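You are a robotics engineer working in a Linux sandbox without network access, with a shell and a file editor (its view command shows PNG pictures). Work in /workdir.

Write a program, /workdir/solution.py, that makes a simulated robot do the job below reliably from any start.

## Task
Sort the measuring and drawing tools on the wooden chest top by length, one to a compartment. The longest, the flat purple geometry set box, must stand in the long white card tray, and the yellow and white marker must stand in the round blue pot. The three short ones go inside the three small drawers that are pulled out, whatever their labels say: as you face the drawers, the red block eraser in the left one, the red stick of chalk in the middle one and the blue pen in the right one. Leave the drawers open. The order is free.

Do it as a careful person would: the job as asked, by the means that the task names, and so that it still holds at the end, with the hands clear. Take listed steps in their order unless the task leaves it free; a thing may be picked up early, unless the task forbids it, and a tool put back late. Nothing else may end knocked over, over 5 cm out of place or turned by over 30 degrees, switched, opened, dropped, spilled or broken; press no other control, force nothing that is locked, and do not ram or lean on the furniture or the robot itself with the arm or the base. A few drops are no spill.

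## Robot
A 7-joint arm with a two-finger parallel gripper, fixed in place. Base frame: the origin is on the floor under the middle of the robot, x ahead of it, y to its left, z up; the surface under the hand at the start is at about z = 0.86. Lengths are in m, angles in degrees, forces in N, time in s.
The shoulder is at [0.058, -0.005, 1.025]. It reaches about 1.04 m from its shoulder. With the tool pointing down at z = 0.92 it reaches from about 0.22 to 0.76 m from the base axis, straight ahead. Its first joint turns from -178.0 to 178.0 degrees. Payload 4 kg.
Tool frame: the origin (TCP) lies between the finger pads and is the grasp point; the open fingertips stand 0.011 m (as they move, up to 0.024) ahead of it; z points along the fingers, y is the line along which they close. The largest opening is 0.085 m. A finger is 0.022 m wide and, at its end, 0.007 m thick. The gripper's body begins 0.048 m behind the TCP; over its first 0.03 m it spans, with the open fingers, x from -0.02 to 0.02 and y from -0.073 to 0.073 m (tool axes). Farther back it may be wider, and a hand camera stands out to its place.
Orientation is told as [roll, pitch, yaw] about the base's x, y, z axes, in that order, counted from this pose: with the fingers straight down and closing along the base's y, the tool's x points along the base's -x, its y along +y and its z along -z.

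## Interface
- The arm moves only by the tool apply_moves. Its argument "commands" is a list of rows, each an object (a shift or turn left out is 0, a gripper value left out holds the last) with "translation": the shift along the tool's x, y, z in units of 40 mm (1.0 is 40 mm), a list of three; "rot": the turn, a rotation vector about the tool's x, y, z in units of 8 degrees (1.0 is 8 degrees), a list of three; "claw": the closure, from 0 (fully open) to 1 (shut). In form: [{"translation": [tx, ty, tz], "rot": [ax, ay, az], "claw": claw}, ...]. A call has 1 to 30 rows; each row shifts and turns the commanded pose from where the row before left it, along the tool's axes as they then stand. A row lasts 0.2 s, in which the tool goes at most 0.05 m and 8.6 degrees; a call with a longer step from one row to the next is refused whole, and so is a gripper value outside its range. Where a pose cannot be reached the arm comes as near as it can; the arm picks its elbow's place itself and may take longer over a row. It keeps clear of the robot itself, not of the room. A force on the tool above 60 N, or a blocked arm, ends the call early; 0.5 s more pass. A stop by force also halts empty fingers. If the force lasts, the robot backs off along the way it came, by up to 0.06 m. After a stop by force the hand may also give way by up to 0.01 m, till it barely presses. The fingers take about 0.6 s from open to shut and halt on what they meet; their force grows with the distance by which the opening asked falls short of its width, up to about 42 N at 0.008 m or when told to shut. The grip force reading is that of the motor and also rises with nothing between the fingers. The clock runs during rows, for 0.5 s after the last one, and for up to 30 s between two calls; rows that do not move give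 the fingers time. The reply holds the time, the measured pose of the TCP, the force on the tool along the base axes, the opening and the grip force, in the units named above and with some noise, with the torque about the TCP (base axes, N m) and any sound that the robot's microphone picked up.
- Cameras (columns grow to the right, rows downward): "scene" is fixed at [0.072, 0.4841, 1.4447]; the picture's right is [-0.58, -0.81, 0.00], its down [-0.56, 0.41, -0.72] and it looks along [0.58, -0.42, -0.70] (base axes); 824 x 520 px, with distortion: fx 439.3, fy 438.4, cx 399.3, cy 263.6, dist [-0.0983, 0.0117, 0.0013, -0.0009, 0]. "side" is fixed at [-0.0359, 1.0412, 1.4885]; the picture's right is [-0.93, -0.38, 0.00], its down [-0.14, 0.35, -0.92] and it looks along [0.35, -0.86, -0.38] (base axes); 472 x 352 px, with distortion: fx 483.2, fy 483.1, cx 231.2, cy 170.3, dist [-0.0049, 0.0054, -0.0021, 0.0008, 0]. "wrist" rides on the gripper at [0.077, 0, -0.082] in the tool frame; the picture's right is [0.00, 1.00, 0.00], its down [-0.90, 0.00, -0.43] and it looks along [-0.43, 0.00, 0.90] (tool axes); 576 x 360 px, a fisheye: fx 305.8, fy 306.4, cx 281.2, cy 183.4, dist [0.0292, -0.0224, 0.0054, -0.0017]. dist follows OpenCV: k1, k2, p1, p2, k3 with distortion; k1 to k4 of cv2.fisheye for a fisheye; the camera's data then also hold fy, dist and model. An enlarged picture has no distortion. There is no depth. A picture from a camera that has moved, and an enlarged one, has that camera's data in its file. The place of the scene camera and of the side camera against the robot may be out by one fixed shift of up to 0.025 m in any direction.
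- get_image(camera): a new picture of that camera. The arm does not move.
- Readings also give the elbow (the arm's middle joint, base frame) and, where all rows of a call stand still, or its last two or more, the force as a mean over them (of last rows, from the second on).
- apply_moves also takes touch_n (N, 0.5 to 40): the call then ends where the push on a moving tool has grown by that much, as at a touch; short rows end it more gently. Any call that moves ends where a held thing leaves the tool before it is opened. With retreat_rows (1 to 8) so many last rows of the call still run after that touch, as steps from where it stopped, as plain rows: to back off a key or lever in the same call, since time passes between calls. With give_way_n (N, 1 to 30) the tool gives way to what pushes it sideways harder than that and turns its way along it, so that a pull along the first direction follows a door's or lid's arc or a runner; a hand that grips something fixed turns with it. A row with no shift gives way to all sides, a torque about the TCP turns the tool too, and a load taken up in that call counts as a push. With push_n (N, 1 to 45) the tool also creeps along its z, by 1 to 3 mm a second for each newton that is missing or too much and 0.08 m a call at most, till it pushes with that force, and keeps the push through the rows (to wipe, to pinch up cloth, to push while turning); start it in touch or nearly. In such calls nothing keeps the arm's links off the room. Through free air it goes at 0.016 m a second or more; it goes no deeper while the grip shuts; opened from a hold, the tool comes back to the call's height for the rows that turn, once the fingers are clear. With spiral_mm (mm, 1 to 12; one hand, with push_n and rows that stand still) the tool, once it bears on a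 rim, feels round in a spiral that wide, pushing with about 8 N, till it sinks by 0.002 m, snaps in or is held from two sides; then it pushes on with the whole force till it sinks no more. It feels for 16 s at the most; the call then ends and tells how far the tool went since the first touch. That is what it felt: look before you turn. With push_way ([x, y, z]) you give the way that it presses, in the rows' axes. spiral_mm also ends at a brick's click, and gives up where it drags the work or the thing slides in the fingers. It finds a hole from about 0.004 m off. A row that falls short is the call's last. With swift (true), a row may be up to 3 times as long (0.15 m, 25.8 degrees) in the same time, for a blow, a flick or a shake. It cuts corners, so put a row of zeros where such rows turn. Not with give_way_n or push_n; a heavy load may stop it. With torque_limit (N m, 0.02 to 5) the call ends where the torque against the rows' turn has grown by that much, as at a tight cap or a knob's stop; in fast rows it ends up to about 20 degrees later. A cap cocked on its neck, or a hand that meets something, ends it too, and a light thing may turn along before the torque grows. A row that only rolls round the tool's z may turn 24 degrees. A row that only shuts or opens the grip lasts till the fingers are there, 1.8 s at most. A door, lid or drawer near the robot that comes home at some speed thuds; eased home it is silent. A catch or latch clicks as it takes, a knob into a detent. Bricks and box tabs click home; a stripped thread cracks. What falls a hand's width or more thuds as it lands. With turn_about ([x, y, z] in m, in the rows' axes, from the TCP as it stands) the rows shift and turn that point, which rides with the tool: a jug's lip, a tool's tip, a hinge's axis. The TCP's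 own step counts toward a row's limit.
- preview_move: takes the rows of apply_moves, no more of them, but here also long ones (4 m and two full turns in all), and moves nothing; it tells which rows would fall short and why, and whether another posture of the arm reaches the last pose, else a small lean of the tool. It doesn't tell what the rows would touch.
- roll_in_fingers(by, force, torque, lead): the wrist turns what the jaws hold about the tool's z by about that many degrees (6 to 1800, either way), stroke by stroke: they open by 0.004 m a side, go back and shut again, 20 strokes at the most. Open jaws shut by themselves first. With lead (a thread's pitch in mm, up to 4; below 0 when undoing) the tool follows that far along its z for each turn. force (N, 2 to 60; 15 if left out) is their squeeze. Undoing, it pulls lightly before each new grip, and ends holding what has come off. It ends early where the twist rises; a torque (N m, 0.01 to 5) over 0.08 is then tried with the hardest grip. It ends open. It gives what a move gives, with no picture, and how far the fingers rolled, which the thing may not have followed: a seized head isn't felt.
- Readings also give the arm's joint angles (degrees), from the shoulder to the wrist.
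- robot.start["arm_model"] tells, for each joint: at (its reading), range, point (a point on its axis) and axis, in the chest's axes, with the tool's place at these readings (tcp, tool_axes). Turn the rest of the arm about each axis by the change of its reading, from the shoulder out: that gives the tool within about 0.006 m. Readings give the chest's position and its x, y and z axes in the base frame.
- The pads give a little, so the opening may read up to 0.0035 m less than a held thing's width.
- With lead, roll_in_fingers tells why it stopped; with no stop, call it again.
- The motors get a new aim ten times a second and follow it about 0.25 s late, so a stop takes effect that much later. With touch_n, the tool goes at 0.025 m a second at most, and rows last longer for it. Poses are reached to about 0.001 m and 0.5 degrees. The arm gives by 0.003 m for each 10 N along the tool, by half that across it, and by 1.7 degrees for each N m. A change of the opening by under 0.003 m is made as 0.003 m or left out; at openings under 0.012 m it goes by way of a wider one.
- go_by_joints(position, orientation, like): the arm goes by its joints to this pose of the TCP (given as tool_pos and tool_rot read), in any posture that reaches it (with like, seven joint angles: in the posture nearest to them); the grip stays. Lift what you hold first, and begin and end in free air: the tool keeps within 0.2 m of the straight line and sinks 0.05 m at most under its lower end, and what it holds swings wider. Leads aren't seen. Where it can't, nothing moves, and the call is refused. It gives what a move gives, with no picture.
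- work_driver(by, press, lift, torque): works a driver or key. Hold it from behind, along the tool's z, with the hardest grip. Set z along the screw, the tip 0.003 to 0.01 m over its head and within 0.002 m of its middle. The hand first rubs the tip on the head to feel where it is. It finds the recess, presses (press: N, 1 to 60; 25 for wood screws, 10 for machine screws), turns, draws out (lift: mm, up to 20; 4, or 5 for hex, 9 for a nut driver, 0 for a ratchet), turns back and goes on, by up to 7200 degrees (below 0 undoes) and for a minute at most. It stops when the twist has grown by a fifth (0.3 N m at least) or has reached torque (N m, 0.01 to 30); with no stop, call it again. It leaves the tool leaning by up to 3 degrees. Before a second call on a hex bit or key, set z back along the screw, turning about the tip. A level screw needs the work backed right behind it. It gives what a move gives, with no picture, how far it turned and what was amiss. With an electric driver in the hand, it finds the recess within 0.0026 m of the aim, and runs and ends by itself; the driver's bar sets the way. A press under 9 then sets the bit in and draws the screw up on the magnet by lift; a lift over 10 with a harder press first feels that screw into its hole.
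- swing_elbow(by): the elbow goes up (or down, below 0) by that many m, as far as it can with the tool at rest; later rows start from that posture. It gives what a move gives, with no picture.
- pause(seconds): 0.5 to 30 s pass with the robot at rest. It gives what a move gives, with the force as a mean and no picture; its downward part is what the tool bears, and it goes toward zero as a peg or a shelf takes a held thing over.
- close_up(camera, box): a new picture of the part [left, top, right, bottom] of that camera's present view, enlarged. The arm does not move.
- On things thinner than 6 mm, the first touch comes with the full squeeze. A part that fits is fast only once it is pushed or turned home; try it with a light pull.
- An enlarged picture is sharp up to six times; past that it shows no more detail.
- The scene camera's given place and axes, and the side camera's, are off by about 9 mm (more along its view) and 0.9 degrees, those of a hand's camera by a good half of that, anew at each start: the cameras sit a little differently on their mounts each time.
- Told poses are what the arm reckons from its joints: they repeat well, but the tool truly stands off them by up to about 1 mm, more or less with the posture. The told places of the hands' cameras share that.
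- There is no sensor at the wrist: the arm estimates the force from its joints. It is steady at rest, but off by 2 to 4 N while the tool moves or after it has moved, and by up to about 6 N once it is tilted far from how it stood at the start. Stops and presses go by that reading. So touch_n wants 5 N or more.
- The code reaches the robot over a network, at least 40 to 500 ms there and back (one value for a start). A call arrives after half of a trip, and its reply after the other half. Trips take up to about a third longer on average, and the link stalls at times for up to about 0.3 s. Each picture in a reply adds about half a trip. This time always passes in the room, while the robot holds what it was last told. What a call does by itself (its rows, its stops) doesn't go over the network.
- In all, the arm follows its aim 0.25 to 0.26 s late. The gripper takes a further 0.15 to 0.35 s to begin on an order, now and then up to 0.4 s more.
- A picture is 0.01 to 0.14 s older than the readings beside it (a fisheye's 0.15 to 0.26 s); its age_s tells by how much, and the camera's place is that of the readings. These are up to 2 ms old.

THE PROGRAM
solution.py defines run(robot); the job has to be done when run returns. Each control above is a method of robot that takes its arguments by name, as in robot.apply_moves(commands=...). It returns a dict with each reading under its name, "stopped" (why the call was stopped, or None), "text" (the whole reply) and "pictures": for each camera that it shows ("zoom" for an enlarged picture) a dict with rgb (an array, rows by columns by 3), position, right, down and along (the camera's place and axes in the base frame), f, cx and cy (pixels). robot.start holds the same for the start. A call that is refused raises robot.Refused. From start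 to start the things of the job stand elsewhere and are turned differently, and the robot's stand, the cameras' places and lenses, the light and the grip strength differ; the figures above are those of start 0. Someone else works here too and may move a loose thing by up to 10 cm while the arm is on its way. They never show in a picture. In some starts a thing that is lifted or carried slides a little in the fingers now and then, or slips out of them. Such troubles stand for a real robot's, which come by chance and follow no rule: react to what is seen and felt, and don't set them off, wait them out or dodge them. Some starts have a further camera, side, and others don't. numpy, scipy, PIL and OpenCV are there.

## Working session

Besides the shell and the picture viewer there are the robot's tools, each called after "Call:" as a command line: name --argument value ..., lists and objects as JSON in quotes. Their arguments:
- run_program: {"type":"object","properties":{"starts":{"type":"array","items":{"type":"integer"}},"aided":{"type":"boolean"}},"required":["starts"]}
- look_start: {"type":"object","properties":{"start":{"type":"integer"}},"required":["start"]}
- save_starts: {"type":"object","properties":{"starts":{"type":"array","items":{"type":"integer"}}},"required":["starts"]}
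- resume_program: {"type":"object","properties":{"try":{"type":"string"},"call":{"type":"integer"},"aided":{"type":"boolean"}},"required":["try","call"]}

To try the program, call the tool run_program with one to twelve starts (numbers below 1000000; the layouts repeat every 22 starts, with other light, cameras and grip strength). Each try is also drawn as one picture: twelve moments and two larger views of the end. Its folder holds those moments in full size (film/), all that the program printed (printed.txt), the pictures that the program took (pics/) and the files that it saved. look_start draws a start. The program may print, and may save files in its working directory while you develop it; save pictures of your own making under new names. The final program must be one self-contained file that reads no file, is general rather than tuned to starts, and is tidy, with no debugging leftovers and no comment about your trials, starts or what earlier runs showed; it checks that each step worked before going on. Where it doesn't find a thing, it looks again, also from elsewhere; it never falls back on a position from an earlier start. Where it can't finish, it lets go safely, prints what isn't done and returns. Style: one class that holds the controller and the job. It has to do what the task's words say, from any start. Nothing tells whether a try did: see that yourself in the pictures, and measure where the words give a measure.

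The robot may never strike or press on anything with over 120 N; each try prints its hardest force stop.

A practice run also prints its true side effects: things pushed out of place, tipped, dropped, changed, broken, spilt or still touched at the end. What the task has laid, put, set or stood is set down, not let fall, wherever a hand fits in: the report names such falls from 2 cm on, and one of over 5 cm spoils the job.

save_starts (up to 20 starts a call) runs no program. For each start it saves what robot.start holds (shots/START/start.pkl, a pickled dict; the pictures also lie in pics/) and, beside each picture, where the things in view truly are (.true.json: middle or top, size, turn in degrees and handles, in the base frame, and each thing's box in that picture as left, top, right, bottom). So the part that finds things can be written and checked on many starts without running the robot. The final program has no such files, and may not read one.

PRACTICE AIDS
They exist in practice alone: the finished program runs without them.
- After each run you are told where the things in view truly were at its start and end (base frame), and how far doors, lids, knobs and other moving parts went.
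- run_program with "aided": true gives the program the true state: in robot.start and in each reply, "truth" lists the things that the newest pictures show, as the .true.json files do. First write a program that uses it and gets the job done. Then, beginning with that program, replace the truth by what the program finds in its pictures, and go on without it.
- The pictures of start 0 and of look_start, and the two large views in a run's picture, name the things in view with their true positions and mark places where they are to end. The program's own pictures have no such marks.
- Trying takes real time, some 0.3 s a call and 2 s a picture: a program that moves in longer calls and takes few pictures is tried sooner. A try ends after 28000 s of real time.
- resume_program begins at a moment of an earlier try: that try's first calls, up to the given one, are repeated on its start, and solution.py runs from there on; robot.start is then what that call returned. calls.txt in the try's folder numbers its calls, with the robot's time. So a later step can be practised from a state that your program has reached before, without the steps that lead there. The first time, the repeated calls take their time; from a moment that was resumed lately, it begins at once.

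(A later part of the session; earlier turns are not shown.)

View /workdir/runs/039_start314/film.png

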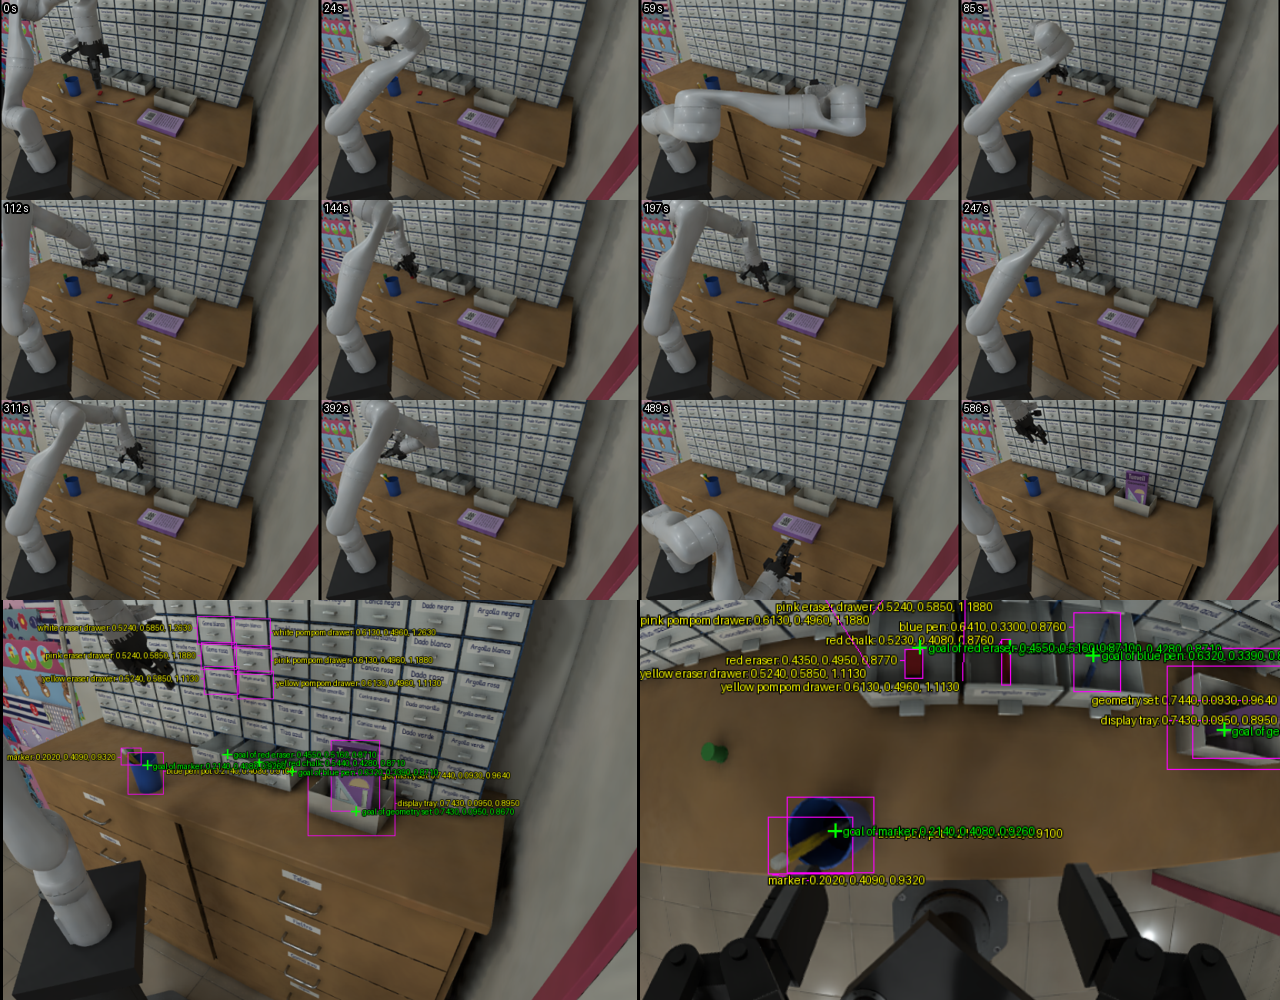

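```bash
cd /workdir && for s in 311 312 313 314 315 316 317 318 319 320 321; do echo "== $s"; cat runs/039_start$s/printed.txt | cut -c1-200 | head -8; done; sed -n 420,900p solution.py
```

```text
== 311
Trying again: the eraser slipped out of the fingers.
Trying again: the pen slipped out of the fingers.
== 312
== 313
Trying again: the marker slipped out of the fingers.
== 314
Trying again: the eraser is not where it was.
Trying again: the marker slipped out of the fingers.
Skipping a look: the arm left its route (it found no way there; nothing moved).
== 315
== 316
Trying again: the marker slipped out of the fingers.
== 317
Trying again: the marker slipped out of the fingers.
== 318
== 319
Skipping a look: there is no clear route for the arm.
== 320
Trying again: the eraser is not where it was.
== 321
        points = transform(wall, points)
        wood = sum(sample(view, view.masks["wood"] & view.valid, points).sum(1) for view in views)
        seen = sum(sample(view, view.valid, points).sum(1) for view in views)
        return (wood + 1) / (seen + 2)

    beside_handle = (-0.045, -0.03, 0.03, 0.045)
    fronts = (wood_share((DRAWER_FRONT - 0.012, DRAWER_FRONT - 0.02), beside_handle, 0.005)
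              - wood_share((DRAWER_FRONT + 0.006, DRAWER_FRONT + 0.012), beside_handle, 0.005))
    bodies = 1 - wood_share((-0.09, -0.06, -0.03), (-0.04, 0, 0.04), DRAWER_FLOOR)
    scores = np.convolve(fronts + bodies / 2, np.ones(3) / 3, "same")
    return wall @ shift(y=columns[scores.argmax()]) if scores.max() > 0.9 else None


def hull_points(name):
    """Points whose convex hull is the thing's shape, in its own frame."""
    size = np.r_[PEN_BODY, SIZE[name][1:]] if name == PEN else SIZE[name]
    if name in (BOX, TRAY, ERASER):
        return CORNERS * size
    angles = np.linspace(0, 2 * np.pi, 16, endpoint=False)
    drum = np.array([(np.cos(angle), np.sin(angle), end) for angle in angles for end in (-1, 1)]) / 2
    return (drum if name in (POT, REEL) else drum[:, ::-1]) * size


def own_mask(name, view):
    """The pixels that could belong to the thing."""
    masks = view.masks
    if name not in masks:
        own = masks[COLOUR[name]]
        if name in (PEN, MARKER):  # narrow pale patches that join its colour are its caps or its gloss
            width = int(0.025 * view.focal / np.clip(view.pose[2, 3] - TOP_HEIGHT, 0.1, 0.23))
            foreign = np.any([masks[colour] for colour in ("wood", "dark", "red", "yellow", "green", "blue")], axis=0)
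            foreign |= view.drawers
            broad = cv2.morphologyEx((own | ~foreign).astype(np.uint8), cv2.MORPH_OPEN, np.ones((width, width)))
            likely = ndimage.binary_closing(own | (~foreign & (broad == 0)), np.ones((5, 5)))
            own = own | (ndimage.binary_propagation(own, mask=likely) & view.valid)
        elif name in (BOX, POT):
            own = ndimage.binary_fill_holes(ndimage.binary_opening(own, iterations=2))
        masks[name] = own
    return masks[name]


def running_sum(image):
    """Sums along the rows, from which sum_inside reads."""
    return np.pad(cv2.GaussianBlur(image.astype(np.float32), (0, 0), 1.0), 1).cumsum(1)


def sum_inside(polygon, sums):
    """The sum of an image over a convex polygon, given its running sum."""
    top, bottom = np.clip([polygon[:, 1].min(), polygon[:, 1].max()], -1, len(sums))
    count = int(bottom - top) + 1
    rows = (top + (np.arange(count) + 0.5) * (bottom - top) / count)[:, None]
    (x0, y0), (x1, y1) = polygon.T, np.roll(polygon, 1, axis=0).T
    crossings = x0 + (rows - y0) * (x1 - x0) / (y1 - y0 + 1e-9)
    crossed = (rows - y0) * (rows - y1) < 0
    left = np.where(crossed, crossings, 1e4).min(1)
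    right = np.maximum(left, np.where(crossed, crossings, -1e4).max(1))
    ends = ndimage.map_coordinates(sums, [np.tile(rows[:, 0], 2) + 1, np.r_[left, right] + 0.5],
                                   order=1, mode="nearest")
    return (ends[count:] - ends[:count]).sum() * (bottom - top) / count


def support(name, view, points):
    """How much of the outline is filled by the thing's colour, less what speaks against it."""
    if name not in view.sums:
        against = np.where(view.masks["wood"], 1.0, 0.0 if name == TRAY else 0.4) * view.valid
        view.sums[name] = running_sum(np.where(own_mask(name, view), 1.0, -against))
    return sum_inside(outline(view, points), view.sums[name])


def by_support(name, views, poses):
    """The poses, those that the views support best first."""
    shape = hull_points(name)
    return sorted(poses, key=lambda pose: -sum(support(name, view, transform(pose, shape)) for view in views))


def stencil(view, points, grow=0):
    """The mask of the points' outline, grown by that many pixels."""
    image = np.zeros(view.valid.shape, np.uint8)
    polygon = outline(view, points).round().astype(np.int32)
    cv2.fillConvexPoly(image, polygon, 1)
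    if grow:
        cv2.polylines(image, [polygon], True, int(grow > 0), 2 * abs(grow) - 1)
    return image > 0


def likeness(name, view, points):
    """Near 1 where the thing's colour fills the whole outline and ends with it."""
    inner = stencil(view, points, -1)
    ring = stencil(view, points, 7) & ~stencil(view, points, 3)
    own = own_mask(name, view)
    if inner.sum() < 20:
        return 0.0
    in_view = min(1.0, stencil(view, points).sum() / cv2.contourArea(outline(view, points)))
    return own[inner].mean() * in_view - own[ring].sum() / max(ring.sum(), 1)


def fit_pose(name, views, posed, steps, stiffness=0.0):
    """The best-supported pose among posed(values); steps is the scale of the values."""
    shape, values = hull_points(name), np.zeros(len(steps))

    def cost(values):
        points = transform(posed(values * steps), shape)
        return stiffness * values @ values - sum(support(name, view, points) for view in views)

    for size in (1.0, -0.5):
        simplex = values + np.vstack([np.zeros(len(steps)), size * np.eye(len(steps))])
        values = minimize(cost, values, method="Nelder-Mead",
                          options={"initial_simplex": simplex, "xatol": 0.02, "fatol": 0.5}).x
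    return posed(values * steps)


def fit_level(name, views, pose, stiffness=0.0):
    """Fits a pose by shifting and turning it on the level."""
    def posed(values):
        return shift(*pose[:3, 3]) @ shift(*values[:2]) @ turn("z", values[2]) @ shift(*-pose[:3, 3]) @ pose
    return fit_pose(name, views, posed, np.array([0.006, 0.006, 6]), stiffness)


def blobs(mask, least):
    """The pixels of the mask's biggest patches."""
    _, labels, stats, _ = cv2.connectedComponentsWithStats(mask.astype(np.uint8))
    order = 1 + np.argsort(-stats[1:, cv2.CC_STAT_AREA])[:8]
    return [pixels_of(labels == index, 1500) for index in order if stats[index, cv2.CC_STAT_AREA] >= least]


def is_absent(name, view, pose):
    """Whether the view shows bare wood where the thing should be."""
    small = name in THIN or name == REEL
    points = transform(pose, hull_points(name) * (1 if small else 1 - 0.012 / SIZE[name]))
    depths = transform(inverse(view.pose), points)[:, 2]
    if depths.min() < 0.02 or depths.min() > 0.6:
        return False
    inner = stencil(view, points, -2) & view.valid
    if small and inner.sum() < 0.25 * cv2.contourArea(outline(view, points)):
        return False
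    return (view.masks["wood"] & inner).sum() > max(80, inner.sum() * (0.7 if small else 0.06))


def spills(name, view, pose):
    """Whether the patch of the thing's colour reaches well beyond its outline."""
    points, own = transform(pose, hull_points(name)), own_mask(name, view) & view.valid
    patch = ndimage.binary_propagation(stencil(view, points) & own, mask=own)
    return (patch & ~stencil(view, points, 5)).sum() > max(200, 0.04 * patch.sum())


def sightings(name, view):
    """For each patch of the thing's colour, two planes through it; their normals grow as it narrows."""
    for pixels in blobs(own_mask(name, view), 1500 if name == BOX else 60)[:4]:
        rays = np.column_stack([pixels - view.centre, np.full(len(pixels), view.focal)]) @ view.pose[:3, :3].T
        _, spreads, axes = np.linalg.svd(rays / norm(rays, axis=1, keepdims=True), full_matrices=False)
        normals = axes[1:] * spreads[0] / (spreads[1:, None] + 1e-6)
        yield np.column_stack([normals, normals @ view.pose[:3, 3]])


def triangulate(name, views):
    """Poses in which a long thing would cover a patch of its colour in each of two views."""
    for first, second in itertools.combinations([list(sightings(name, view)) for view in views], 2):
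        for planes in map(np.vstack, itertools.product(first, second)):
            point = np.linalg.lstsq(planes[:, :3], planes[:, 3], rcond=None)[0]
            if norm(planes[:, :3] @ point - planes[:, 3]) < 0.6:
                yield along(point, np.cross(planes[1, :3], planes[3, :3]))


def fit_freely(name, views, pose):
    """Fits a pose by shifting and turning it in all directions."""
    return fit_pose(name, views, lambda values: nudged(pose, values), np.repeat([0.008, 8], 3))


def barcode_down(views, pose):
    """The box's pose with its x pointing away from the white barcode label, if that shows."""
    label = np.array([(x, y, SIZE[BOX][2] / 2) for x in (0.045, 0.06, 0.075) for y in (-0.025, 0, 0.025)])
    if pose[2, 2] < 0:
        pose = pose @ turn("x", 180)

    def whiteness(pose):
        return sum(sample(view, view.masks["grey"] & view.valid, transform(pose, label)).sum() for view in views)

    return min(pose, pose @ turn("z", 180), key=whiteness)


class Sorter:
    """The controller and the job. A step that fails raises RuntimeError and is tried anew."""

    def __init__(self, robot):
        self.robot = robot
        self.random = np.random.default_rng(0)
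        model = robot.start["arm_model"]
        mount = shift(*robot.start["chest position"])
        mount[:3, :3] = np.array(robot.start["chest axes"]).T
        self.model_joints = np.array(model["at"])
        self.limits = np.clip(np.array(model["range"]).T, *ELBOW_UP)
        self.pivots = transform(mount, model["point"])
        self.axes = np.array(model["axis"]) @ mount[:3, :3].T
        self.axes /= norm(self.axes, axis=1, keepdims=True)
        self.read(robot.start)
        self.model_tool = self.aim = self.tool
        self.mounting = np.eye(4)  # the hand camera's true pose against its told one
        self.gains = white_balance(robot.start["pictures"]["wrist"]["rgb"])
        self.chest = None  # the chest's frame
        self.things = {}  # the pose in which each thing was last seen
        self.unsure = set()  # the things that may no longer be there
        self.stayed = dict.fromkeys(SIZE, 0)  # how often each was then found in the same place
        self.unknown = []  # solids round the space that has not been seen yet
        self.trail = []  # the poses by which the tool came in from free air
        self.came_by = []  # the last postures of the arm's routes, the latest first
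        self.held = None  # the name of the thing in the hand
        self.in_hand = None  # its pose in the tool frame
        self.bumped = False  # whether it has touched something since it was taken

    # ------------------------------------------------------------ controls

    def read(self, reply):
        self.tool = shift(*reply["tool_pos"]) @ turn("xyz", reply["tool_rot"]) @ DOWN
        self.joints = np.array(reply["joint angles"])
        self.opening = min(reply["gripper_width"], MAX_OPENING)
        return reply["stopped"]

    def send(self, rows, **options):
        """Runs the rows and tells why they were stopped, if they were."""
        for first in range(0, len(rows), 30):
            stopped = self.read(self.robot.apply_moves(commands=rows[first:first + 30], **options))
            if stopped:
                self.aim, self.bumped = self.tool, True
                return stopped
        return None

    def rows_through(self, poses, step):
        path = subdivide([self.aim, *poses], step, min(6.0, 400 * step))
        steps = [difference(a, b) for a, b in zip(path, path[1:])]
        self.aim = poses[-1]
        self.trail += path
        return [{"translation": (offset / ROW_SHIFT).tolist(), "rot": (rotation / ROW_TURN).tolist()}
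                for offset, rotation in steps]

    def glide(self, *poses, step=0.02, **options):
        """Goes through the poses in straight lines; it must get to the last one."""
        stopped = self.send(self.rows_through(poses, step), **options)
        self.check_grip()
        offset, rotation = difference(self.tool, poses[-1])
        if stopped or norm(offset) > 0.008 or norm(rotation) > 4:
            self.aim = self.tool
            raise RuntimeError(f"a move fell short ({stopped or 'out of reach'})")

    def feel(self, pose, force=7.0, step=0.0015):
        """Creeps toward the pose and tells whether it touched something."""
        stopped = self.send(self.rows_through([pose], step), touch_n=force)
        self.check_grip()
        return bool(stopped)

    def set_opening(self, opening):
        self.send([{"claw": float(np.clip(1 - opening / MAX_OPENING, 0, 1))}])

    def leave(self, *poses):
        """Glides out into free air; after a mishap, the way out is onward and not back."""
        try:
            self.glide(*poses, step=0.012)
        finally:
            self.trail = [poses[-1]]

    def back_out(self):
        """Returns to free air the way the tool came in."""
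        self.aim = self.tool
        if self.trail:
            here = np.argmin([norm(pose[:3, 3] - self.tool[:3, 3]) // 0.004 for pose in self.trail])
            for way in (self.trail[here::-1], self.trail[:1]):
                if not self.send(self.rows_through(way, 0.005), touch_n=15):
                    break
        self.trail = []

    def grips(self, name):
        return 0.0015 - SQUEEZE[name] < self.opening - grip_width(name, self.in_hand) < 0.005

    def has_moved(self, name, pose):
        """Notes that the thing has to be looked for near that pose."""
        self.things[name], self.stayed[name] = pose, 0
        self.unsure.add(name)

    def let_go(self):
        self.has_moved(self.held, self.tool @ self.in_hand)
        self.held = None

    def check_grip(self):
        name = self.held
        if name and not self.grips(name):
            self.let_go()
            raise RuntimeError(f"the {name} slipped out of the fingers")

    # ------------------------------------------------------------ the arm's model

    def forward(self, joints):
        """The tool's poses, and the joints' pivots and axes, for rows of joint angles."""
        count = len(joints)
        pose = np.tile(np.eye(4), (count, 1, 1))
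        pivots, axes = np.empty((2, count, 7, 3))
        for index, (pivot, axis) in enumerate(zip(self.pivots, self.axes)):
            pivots[:, index] = pose[:, :3, :3] @ pivot + pose[:, :3, 3]
            axes[:, index] = pose[:, :3, :3] @ axis
            angle = np.radians(joints[:, index] - self.model_joints[index])[:, None, None]
            cross = np.array([[0, -axis[2], axis[1]], [axis[2], 0, -axis[0]], [-axis[1], axis[0], 0]])
            step = np.tile(np.eye(4), (count, 1, 1))
            step[:, :3, :3] += np.sin(angle) * cross + (1 - np.cos(angle)) * (cross @ cross)
            step[:, :3, 3] = pivot - step[:, :3, :3] @ pivot
            pose = pose @ step
        return pose @ self.model_tool, pivots, axes

    def solve(self, joints, pose, rounds):
        """Moves each row of joint angles toward the pose and tells which ones got there."""
        for _ in range(rounds):
            tools, pivots, axes = self.forward(joints)
            twist = Rotation.from_matrix(pose[:3, :3] @ tools[:, :3, :3].transpose(0, 2, 1))
            error = np.hstack([pose[:3, 3] - tools[:, :3, 3], 0.3 * twist.as_rotvec()])
            miss = norm(error, axis=1)
            if miss.max() < 0.0005:
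                break
            columns = np.concatenate([np.cross(axes, tools[:, None, :3, 3] - pivots), 0.3 * axes], 2)
            normal = columns.transpose(0, 2, 1) @ columns + 0.0004 * np.eye(6)
            step = np.degrees(columns @ np.linalg.solve(normal, error[..., None]))[..., 0]
            step /= np.maximum(1, np.abs(step).max(1, keepdims=True) / 30)
            joints = np.clip(joints + step, self.limits[0] + 3, self.limits[1] - 3)
        return joints, miss < 0.001

    def strain(self, joints):
        """Grows near the joints' ends, with a stretched or low elbow and with a straight wrist."""
        room = np.minimum(joints - self.limits[0], self.limits[1] - joints)
        room = np.column_stack([room, np.abs(joints[:, 5]), joints[:, 3] - 10])
        low_elbow = np.maximum(0, self.pivots[1, 2] + 0.25 - self.forward(joints)[1][:, 3, 2])
        return 3 * (np.maximum(0, 1 - room / 22) ** 2).sum(1) + 5 * low_elbow

    # ------------------------------------------------------------ what is in the way

    def floors(self):
        """The surfaces on which things rest."""
        return [slab(self.chest, (FRONT_EDGE, 0.3), (-1.0, 1.0), (-0.9, 0)),
                slab(self.chest, (DRAWER_FRONT, DRAWER_BACK), (-1.5 * COLUMN, 1.5 * COLUMN), (0, DRAWER_FLOOR))]

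    def walls(self, without=()):
        """All that stands up from the floors."""
        chest, across = self.chest, (-1.0, 1.0)
        walls = [slab(chest, (-HANDLE_REACH, 0.3), across, (ROW + 0.02, 0.75)),
                 slab(chest, (0, 0.3), across, (ROW - 0.002, 0.75)),
                 slab(chest, (-HANDLE_REACH, 0.3), (1.5 * COLUMN, 1.0), (0, 0.75)),
                 slab(chest, (-HANDLE_REACH, 0.3), (-1.0, -1.5 * COLUMN), (0, 0.75)),
                 slab(chest, (FRONT_EDGE - 0.03, 0.3), across, (-0.9, -0.1)),
                 slab(chest, (-0.62, 0.3), (-1.0, -0.78), (-0.9, 1.5))]
        for column in DRAWER_OF.values():
            drawer, side = chest @ shift(y=column * COLUMN), DRAWER_WIDTH / 2 + 0.005
            walls += [slab(drawer, (DRAWER_FRONT + 0.002, DRAWER_BACK + 0.005), (-side, side),
                           (0, DRAWER_RIM - 0.005), wall=0.005),
                      slab(drawer, (DRAWER_FRONT - HANDLE_REACH, DRAWER_FRONT), (-0.018, 0.018),
                           (0.02, 0.037))]
        walls.append(slab(chest, (DRAWER_FRONT, DRAWER_FRONT + DRAWER_PLATE),
                          (-1.5 * COLUMN, 1.5 * COLUMN), (0, DRAWER_RIM)))
        for name, pose in self.things.items():
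            if name != self.held and name not in without:
                walls.append(solid(pose, SIZE[name], SIZE[POT][0] / 2 if name == POT else 0.0,
                                   HOLDER_WALL if name in (POT, TRAY) else None))
        return walls + self.unknown

    def load(self):
        """The balls of the hand as it is now, with what it holds."""
        balls = hand_balls(self.opening)
        return np.vstack([balls, thing_balls(self.held, self.in_hand)]) if self.held else balls

    def hand_room(self, poses, balls, without=()):
        """The least gap to the walls along the poses; below 0 where a floor is in the way."""
        centres = carry_balls(subdivide(poses, 0.012, 4), balls)
        if clearance(centres, balls[:, 3], self.floors()).min() < -0.002:
            return -1.0
        return clearance(centres, balls[:, 3], self.walls(without)).min()

    def arm_room(self, joints, balls=None):
        """The least gap of the arm (and of these balls in its hand) for rows of joint angles."""
        tools, pivots, _ = self.forward(joints)
        shoulder, elbow, wrist = pivots[:, 1], pivots[:, 3], pivots[:, 5]
        upper = np.linspace(shoulder, elbow, 8, axis=1)
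        lower = np.linspace(elbow, wrist, 7, axis=1)[:, 1:]
        solids = self.floors() + self.walls() + [solid(shift(*MAST, 1.2), (0.16, 0.16, 1.6), 0.08)]
        stand = [solid(shift(*self.pivots[0, :2], 0.87), (0.11, 0.11, 0.42), 0.055),
                 solid(shift(0.03, 0.03, 0.375), (0.3, 0.42, 0.75))]
        room = np.minimum(clearance(upper[:, 2:], 0.06, solids), clearance(lower, 0.058, solids + stand))
        if balls is not None:
            room = np.minimum(room, clearance(carry_balls(tools, balls), balls[:, 3], solids))
        else:
            balls = hand_balls(MAX_OPENING)
        balls = balls[balls[:, 3] > 0.01]
        centres = carry_balls(tools, balls)
        own = norm(centres[:, :, None] - upper[:, None], axis=3).min(2) - balls[:, 3] - 0.07
        return np.minimum.reduce([room, own.min(1), clearance(centres, balls[:, 3] + 0.01, stand)])

    # ------------------------------------------------------------ planning

    def postures_for(self, poses):
        """Tracks of joint angles on which the tool follows the poses, and the cost of each."""
        seeds = self.random.uniform((-100, 0, -110, 30, -170, -100, -170),
                                    (100, 80, 110, 130, 170, 110, 170), (56, 7))
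        seeds[:, 0] += heading(transform(poses[0], (0, 0, -0.3)))
        seeds[:12] = self.joints + self.random.normal(0, 20, (12, 7))
        seeds[0] = self.joints
        joints, reached = self.solve(np.clip(seeds, *self.limits), poses[0], 30)
        tracks = joints[reached][:, None]
        for pose in subdivide(poses, 0.04, 12)[1:]:
            if len(tracks):
                joints, reached = self.solve(tracks[:, -1], pose, 6)
                reached &= np.abs(joints - tracks[:, -1]).max(1) < 30
                tracks = np.concatenate([tracks, joints[:, None]], 1)[reached]
        if not len(tracks):
            return self.joints[None, None], np.array([np.inf])
        rows = tracks.reshape(-1, 7)
        room = self.arm_room(rows).reshape(len(tracks), -1).min(1)
        costs = self.strain(rows).reshape(len(tracks), -1).max(1) + 25 * np.maximum(0, 0.04 - room)
        return tracks, np.where(room < 0.004, np.inf, costs)

    def choose(self, plans, tries=40, onward=None, limit=np.inf):
        """The cheapest plan whose poses the arm can follow, with the joint angles to start in, or None.

        onward holds postures for the step that comes next, and their costs.
        """
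        weights = np.array([1, 1, 1, 1, 0.8, 0.8, 0.4]) / 120
        best = None
        for count, plan in enumerate(sorted(plans, key=lambda plan: plan.cost)):
            if plan.cost >= limit or count >= (tries if best else 5 * tries):
                break
            tracks, costs = self.postures_for(plan.poses)
            costs += plan.cost + norm((tracks[:, 0] - self.joints) * weights, axis=1) * (1 if self.held else 0.5)
            if onward:
                costs += (norm((tracks[:, -1:] - onward[0]) * weights, axis=2) + onward[1]).min(1)
            for index in np.argsort(costs)[:12]:
                if costs[index] < limit:
                    detour = 2.5 * (self.arm_room(np.linspace(self.joints, tracks[index, 0], 12)).min() < 0.004)
                    if costs[index] + detour < limit:
                        best, limit, plan.joints = plan, costs[index] + detour, tracks[index, 0]
        return best

    def route_costs(self, routes, balls):
        """Routes should be short, clear and without a dip, and keep what is held low, over the top and in reach."""
        count = len(routes)
        joints = np.linspace(routes[:, :-1], routes[:, 1:], 7, endpoint=False, axis=2).reshape(count, -1, 7)
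        joints = np.concatenate([joints, routes[:, -1:]], 1).reshape(-1, 7)
        room = self.arm_room(joints, balls).reshape(count, -1)
        tools = self.forward(joints)[0].reshape(count, -1, 4, 4)
        poses, heights = tools @ (self.in_hand if self.held else np.eye(4)), tools[..., 2, 3]
        costs = norm(np.diff(poses[..., 3], axis=1), axis=2).sum(1)
        costs += norm(np.abs(np.diff(routes, axis=1)).max(2), axis=1) / 150
        costs += 8 * np.maximum(0, 0.035 - room).sum(1) + 20 * np.maximum(0, dip(heights) - 0.01)
        costs += 0.1 * self.strain(routes[:, 1:-1].reshape(-1, 7)).reshape(count, -1).sum(1)
        if self.held:
            x, _, z = np.moveaxis(transform(inverse(self.chest), poses[..., :3, 3]), 2, 0)
            topple = 0.08 * np.abs(poses[..., :3, 2] @ self.chest[:3, 0]) * (self.held == BOX)
            costs += 20 * np.maximum(0, FRONT_EDGE + 0.05 + 0.6 * z + topple - x).mean(1)
            costs += 20 * np.maximum(0, norm(poses[..., :2, 3], axis=2) - EASY_REACH).mean(1)
            costs += 8 * np.maximum(0, z - 0.12).mean(1)
        return costs

    def routes(self, goal, balls):
        """Ever longer routes to the goal; the last ones begin by going back the way the arm came."""
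        straight = np.linspace(self.joints, goal, 5)
        if self.held not in HOLDER_OF:
            yield straight[[0, -1]]
        level, raised = straight.copy(), straight.copy()
        way = np.concatenate(difference(self.tool, self.forward(goal[None])[0][0]))
        for index in (1, 2, 3):
            level[index] = self.solve(straight[index, None], nudged(self.tool, way * index / 4), 20)[0]
        raised[1:-1, [1, 3]] = 15, 55
        coarse = balls[(balls[:, 3] > 0.013) | (balls[:, 3] == 0) | (np.arange(len(balls)) % 3 == 0)]
        blend = np.array([[0, 0, 0], [1, 0.5, 0.2], [0.5, 1, 0.5], [0.2, 0.5, 1], [0, 0, 0]])

        def improved(route, widest):
            routes = route[None]
            for spread in np.geomspace(widest, 2, 14):
                noise = self.random.normal(0, spread, (40, 3, 7)) * (self.random.random((40, 1, 7)) < 0.5)
                varied = routes[self.random.integers(len(routes), size=40)] + blend @ noise
                varied[:, 1:-1] = np.clip(varied[:, 1:-1], self.limits[0] + 6, self.limits[1] - 6)
                routes = np.concatenate([routes, varied])
                routes = routes[np.argsort(self.route_costs(routes, coarse))[:4]]
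            return routes

        low = (straight, level) * (3 if self.held == BOX else 1)
        for drafts, widest in ((low, 12), ((raised,), 15), ((straight, raised), 40)):
            routes = np.concatenate([improved(draft, widest) for draft in drafts])
            yield from routes[np.argsort(self.route_costs(routes, coarse))]
        for count in range(len(self.came_by)):
```

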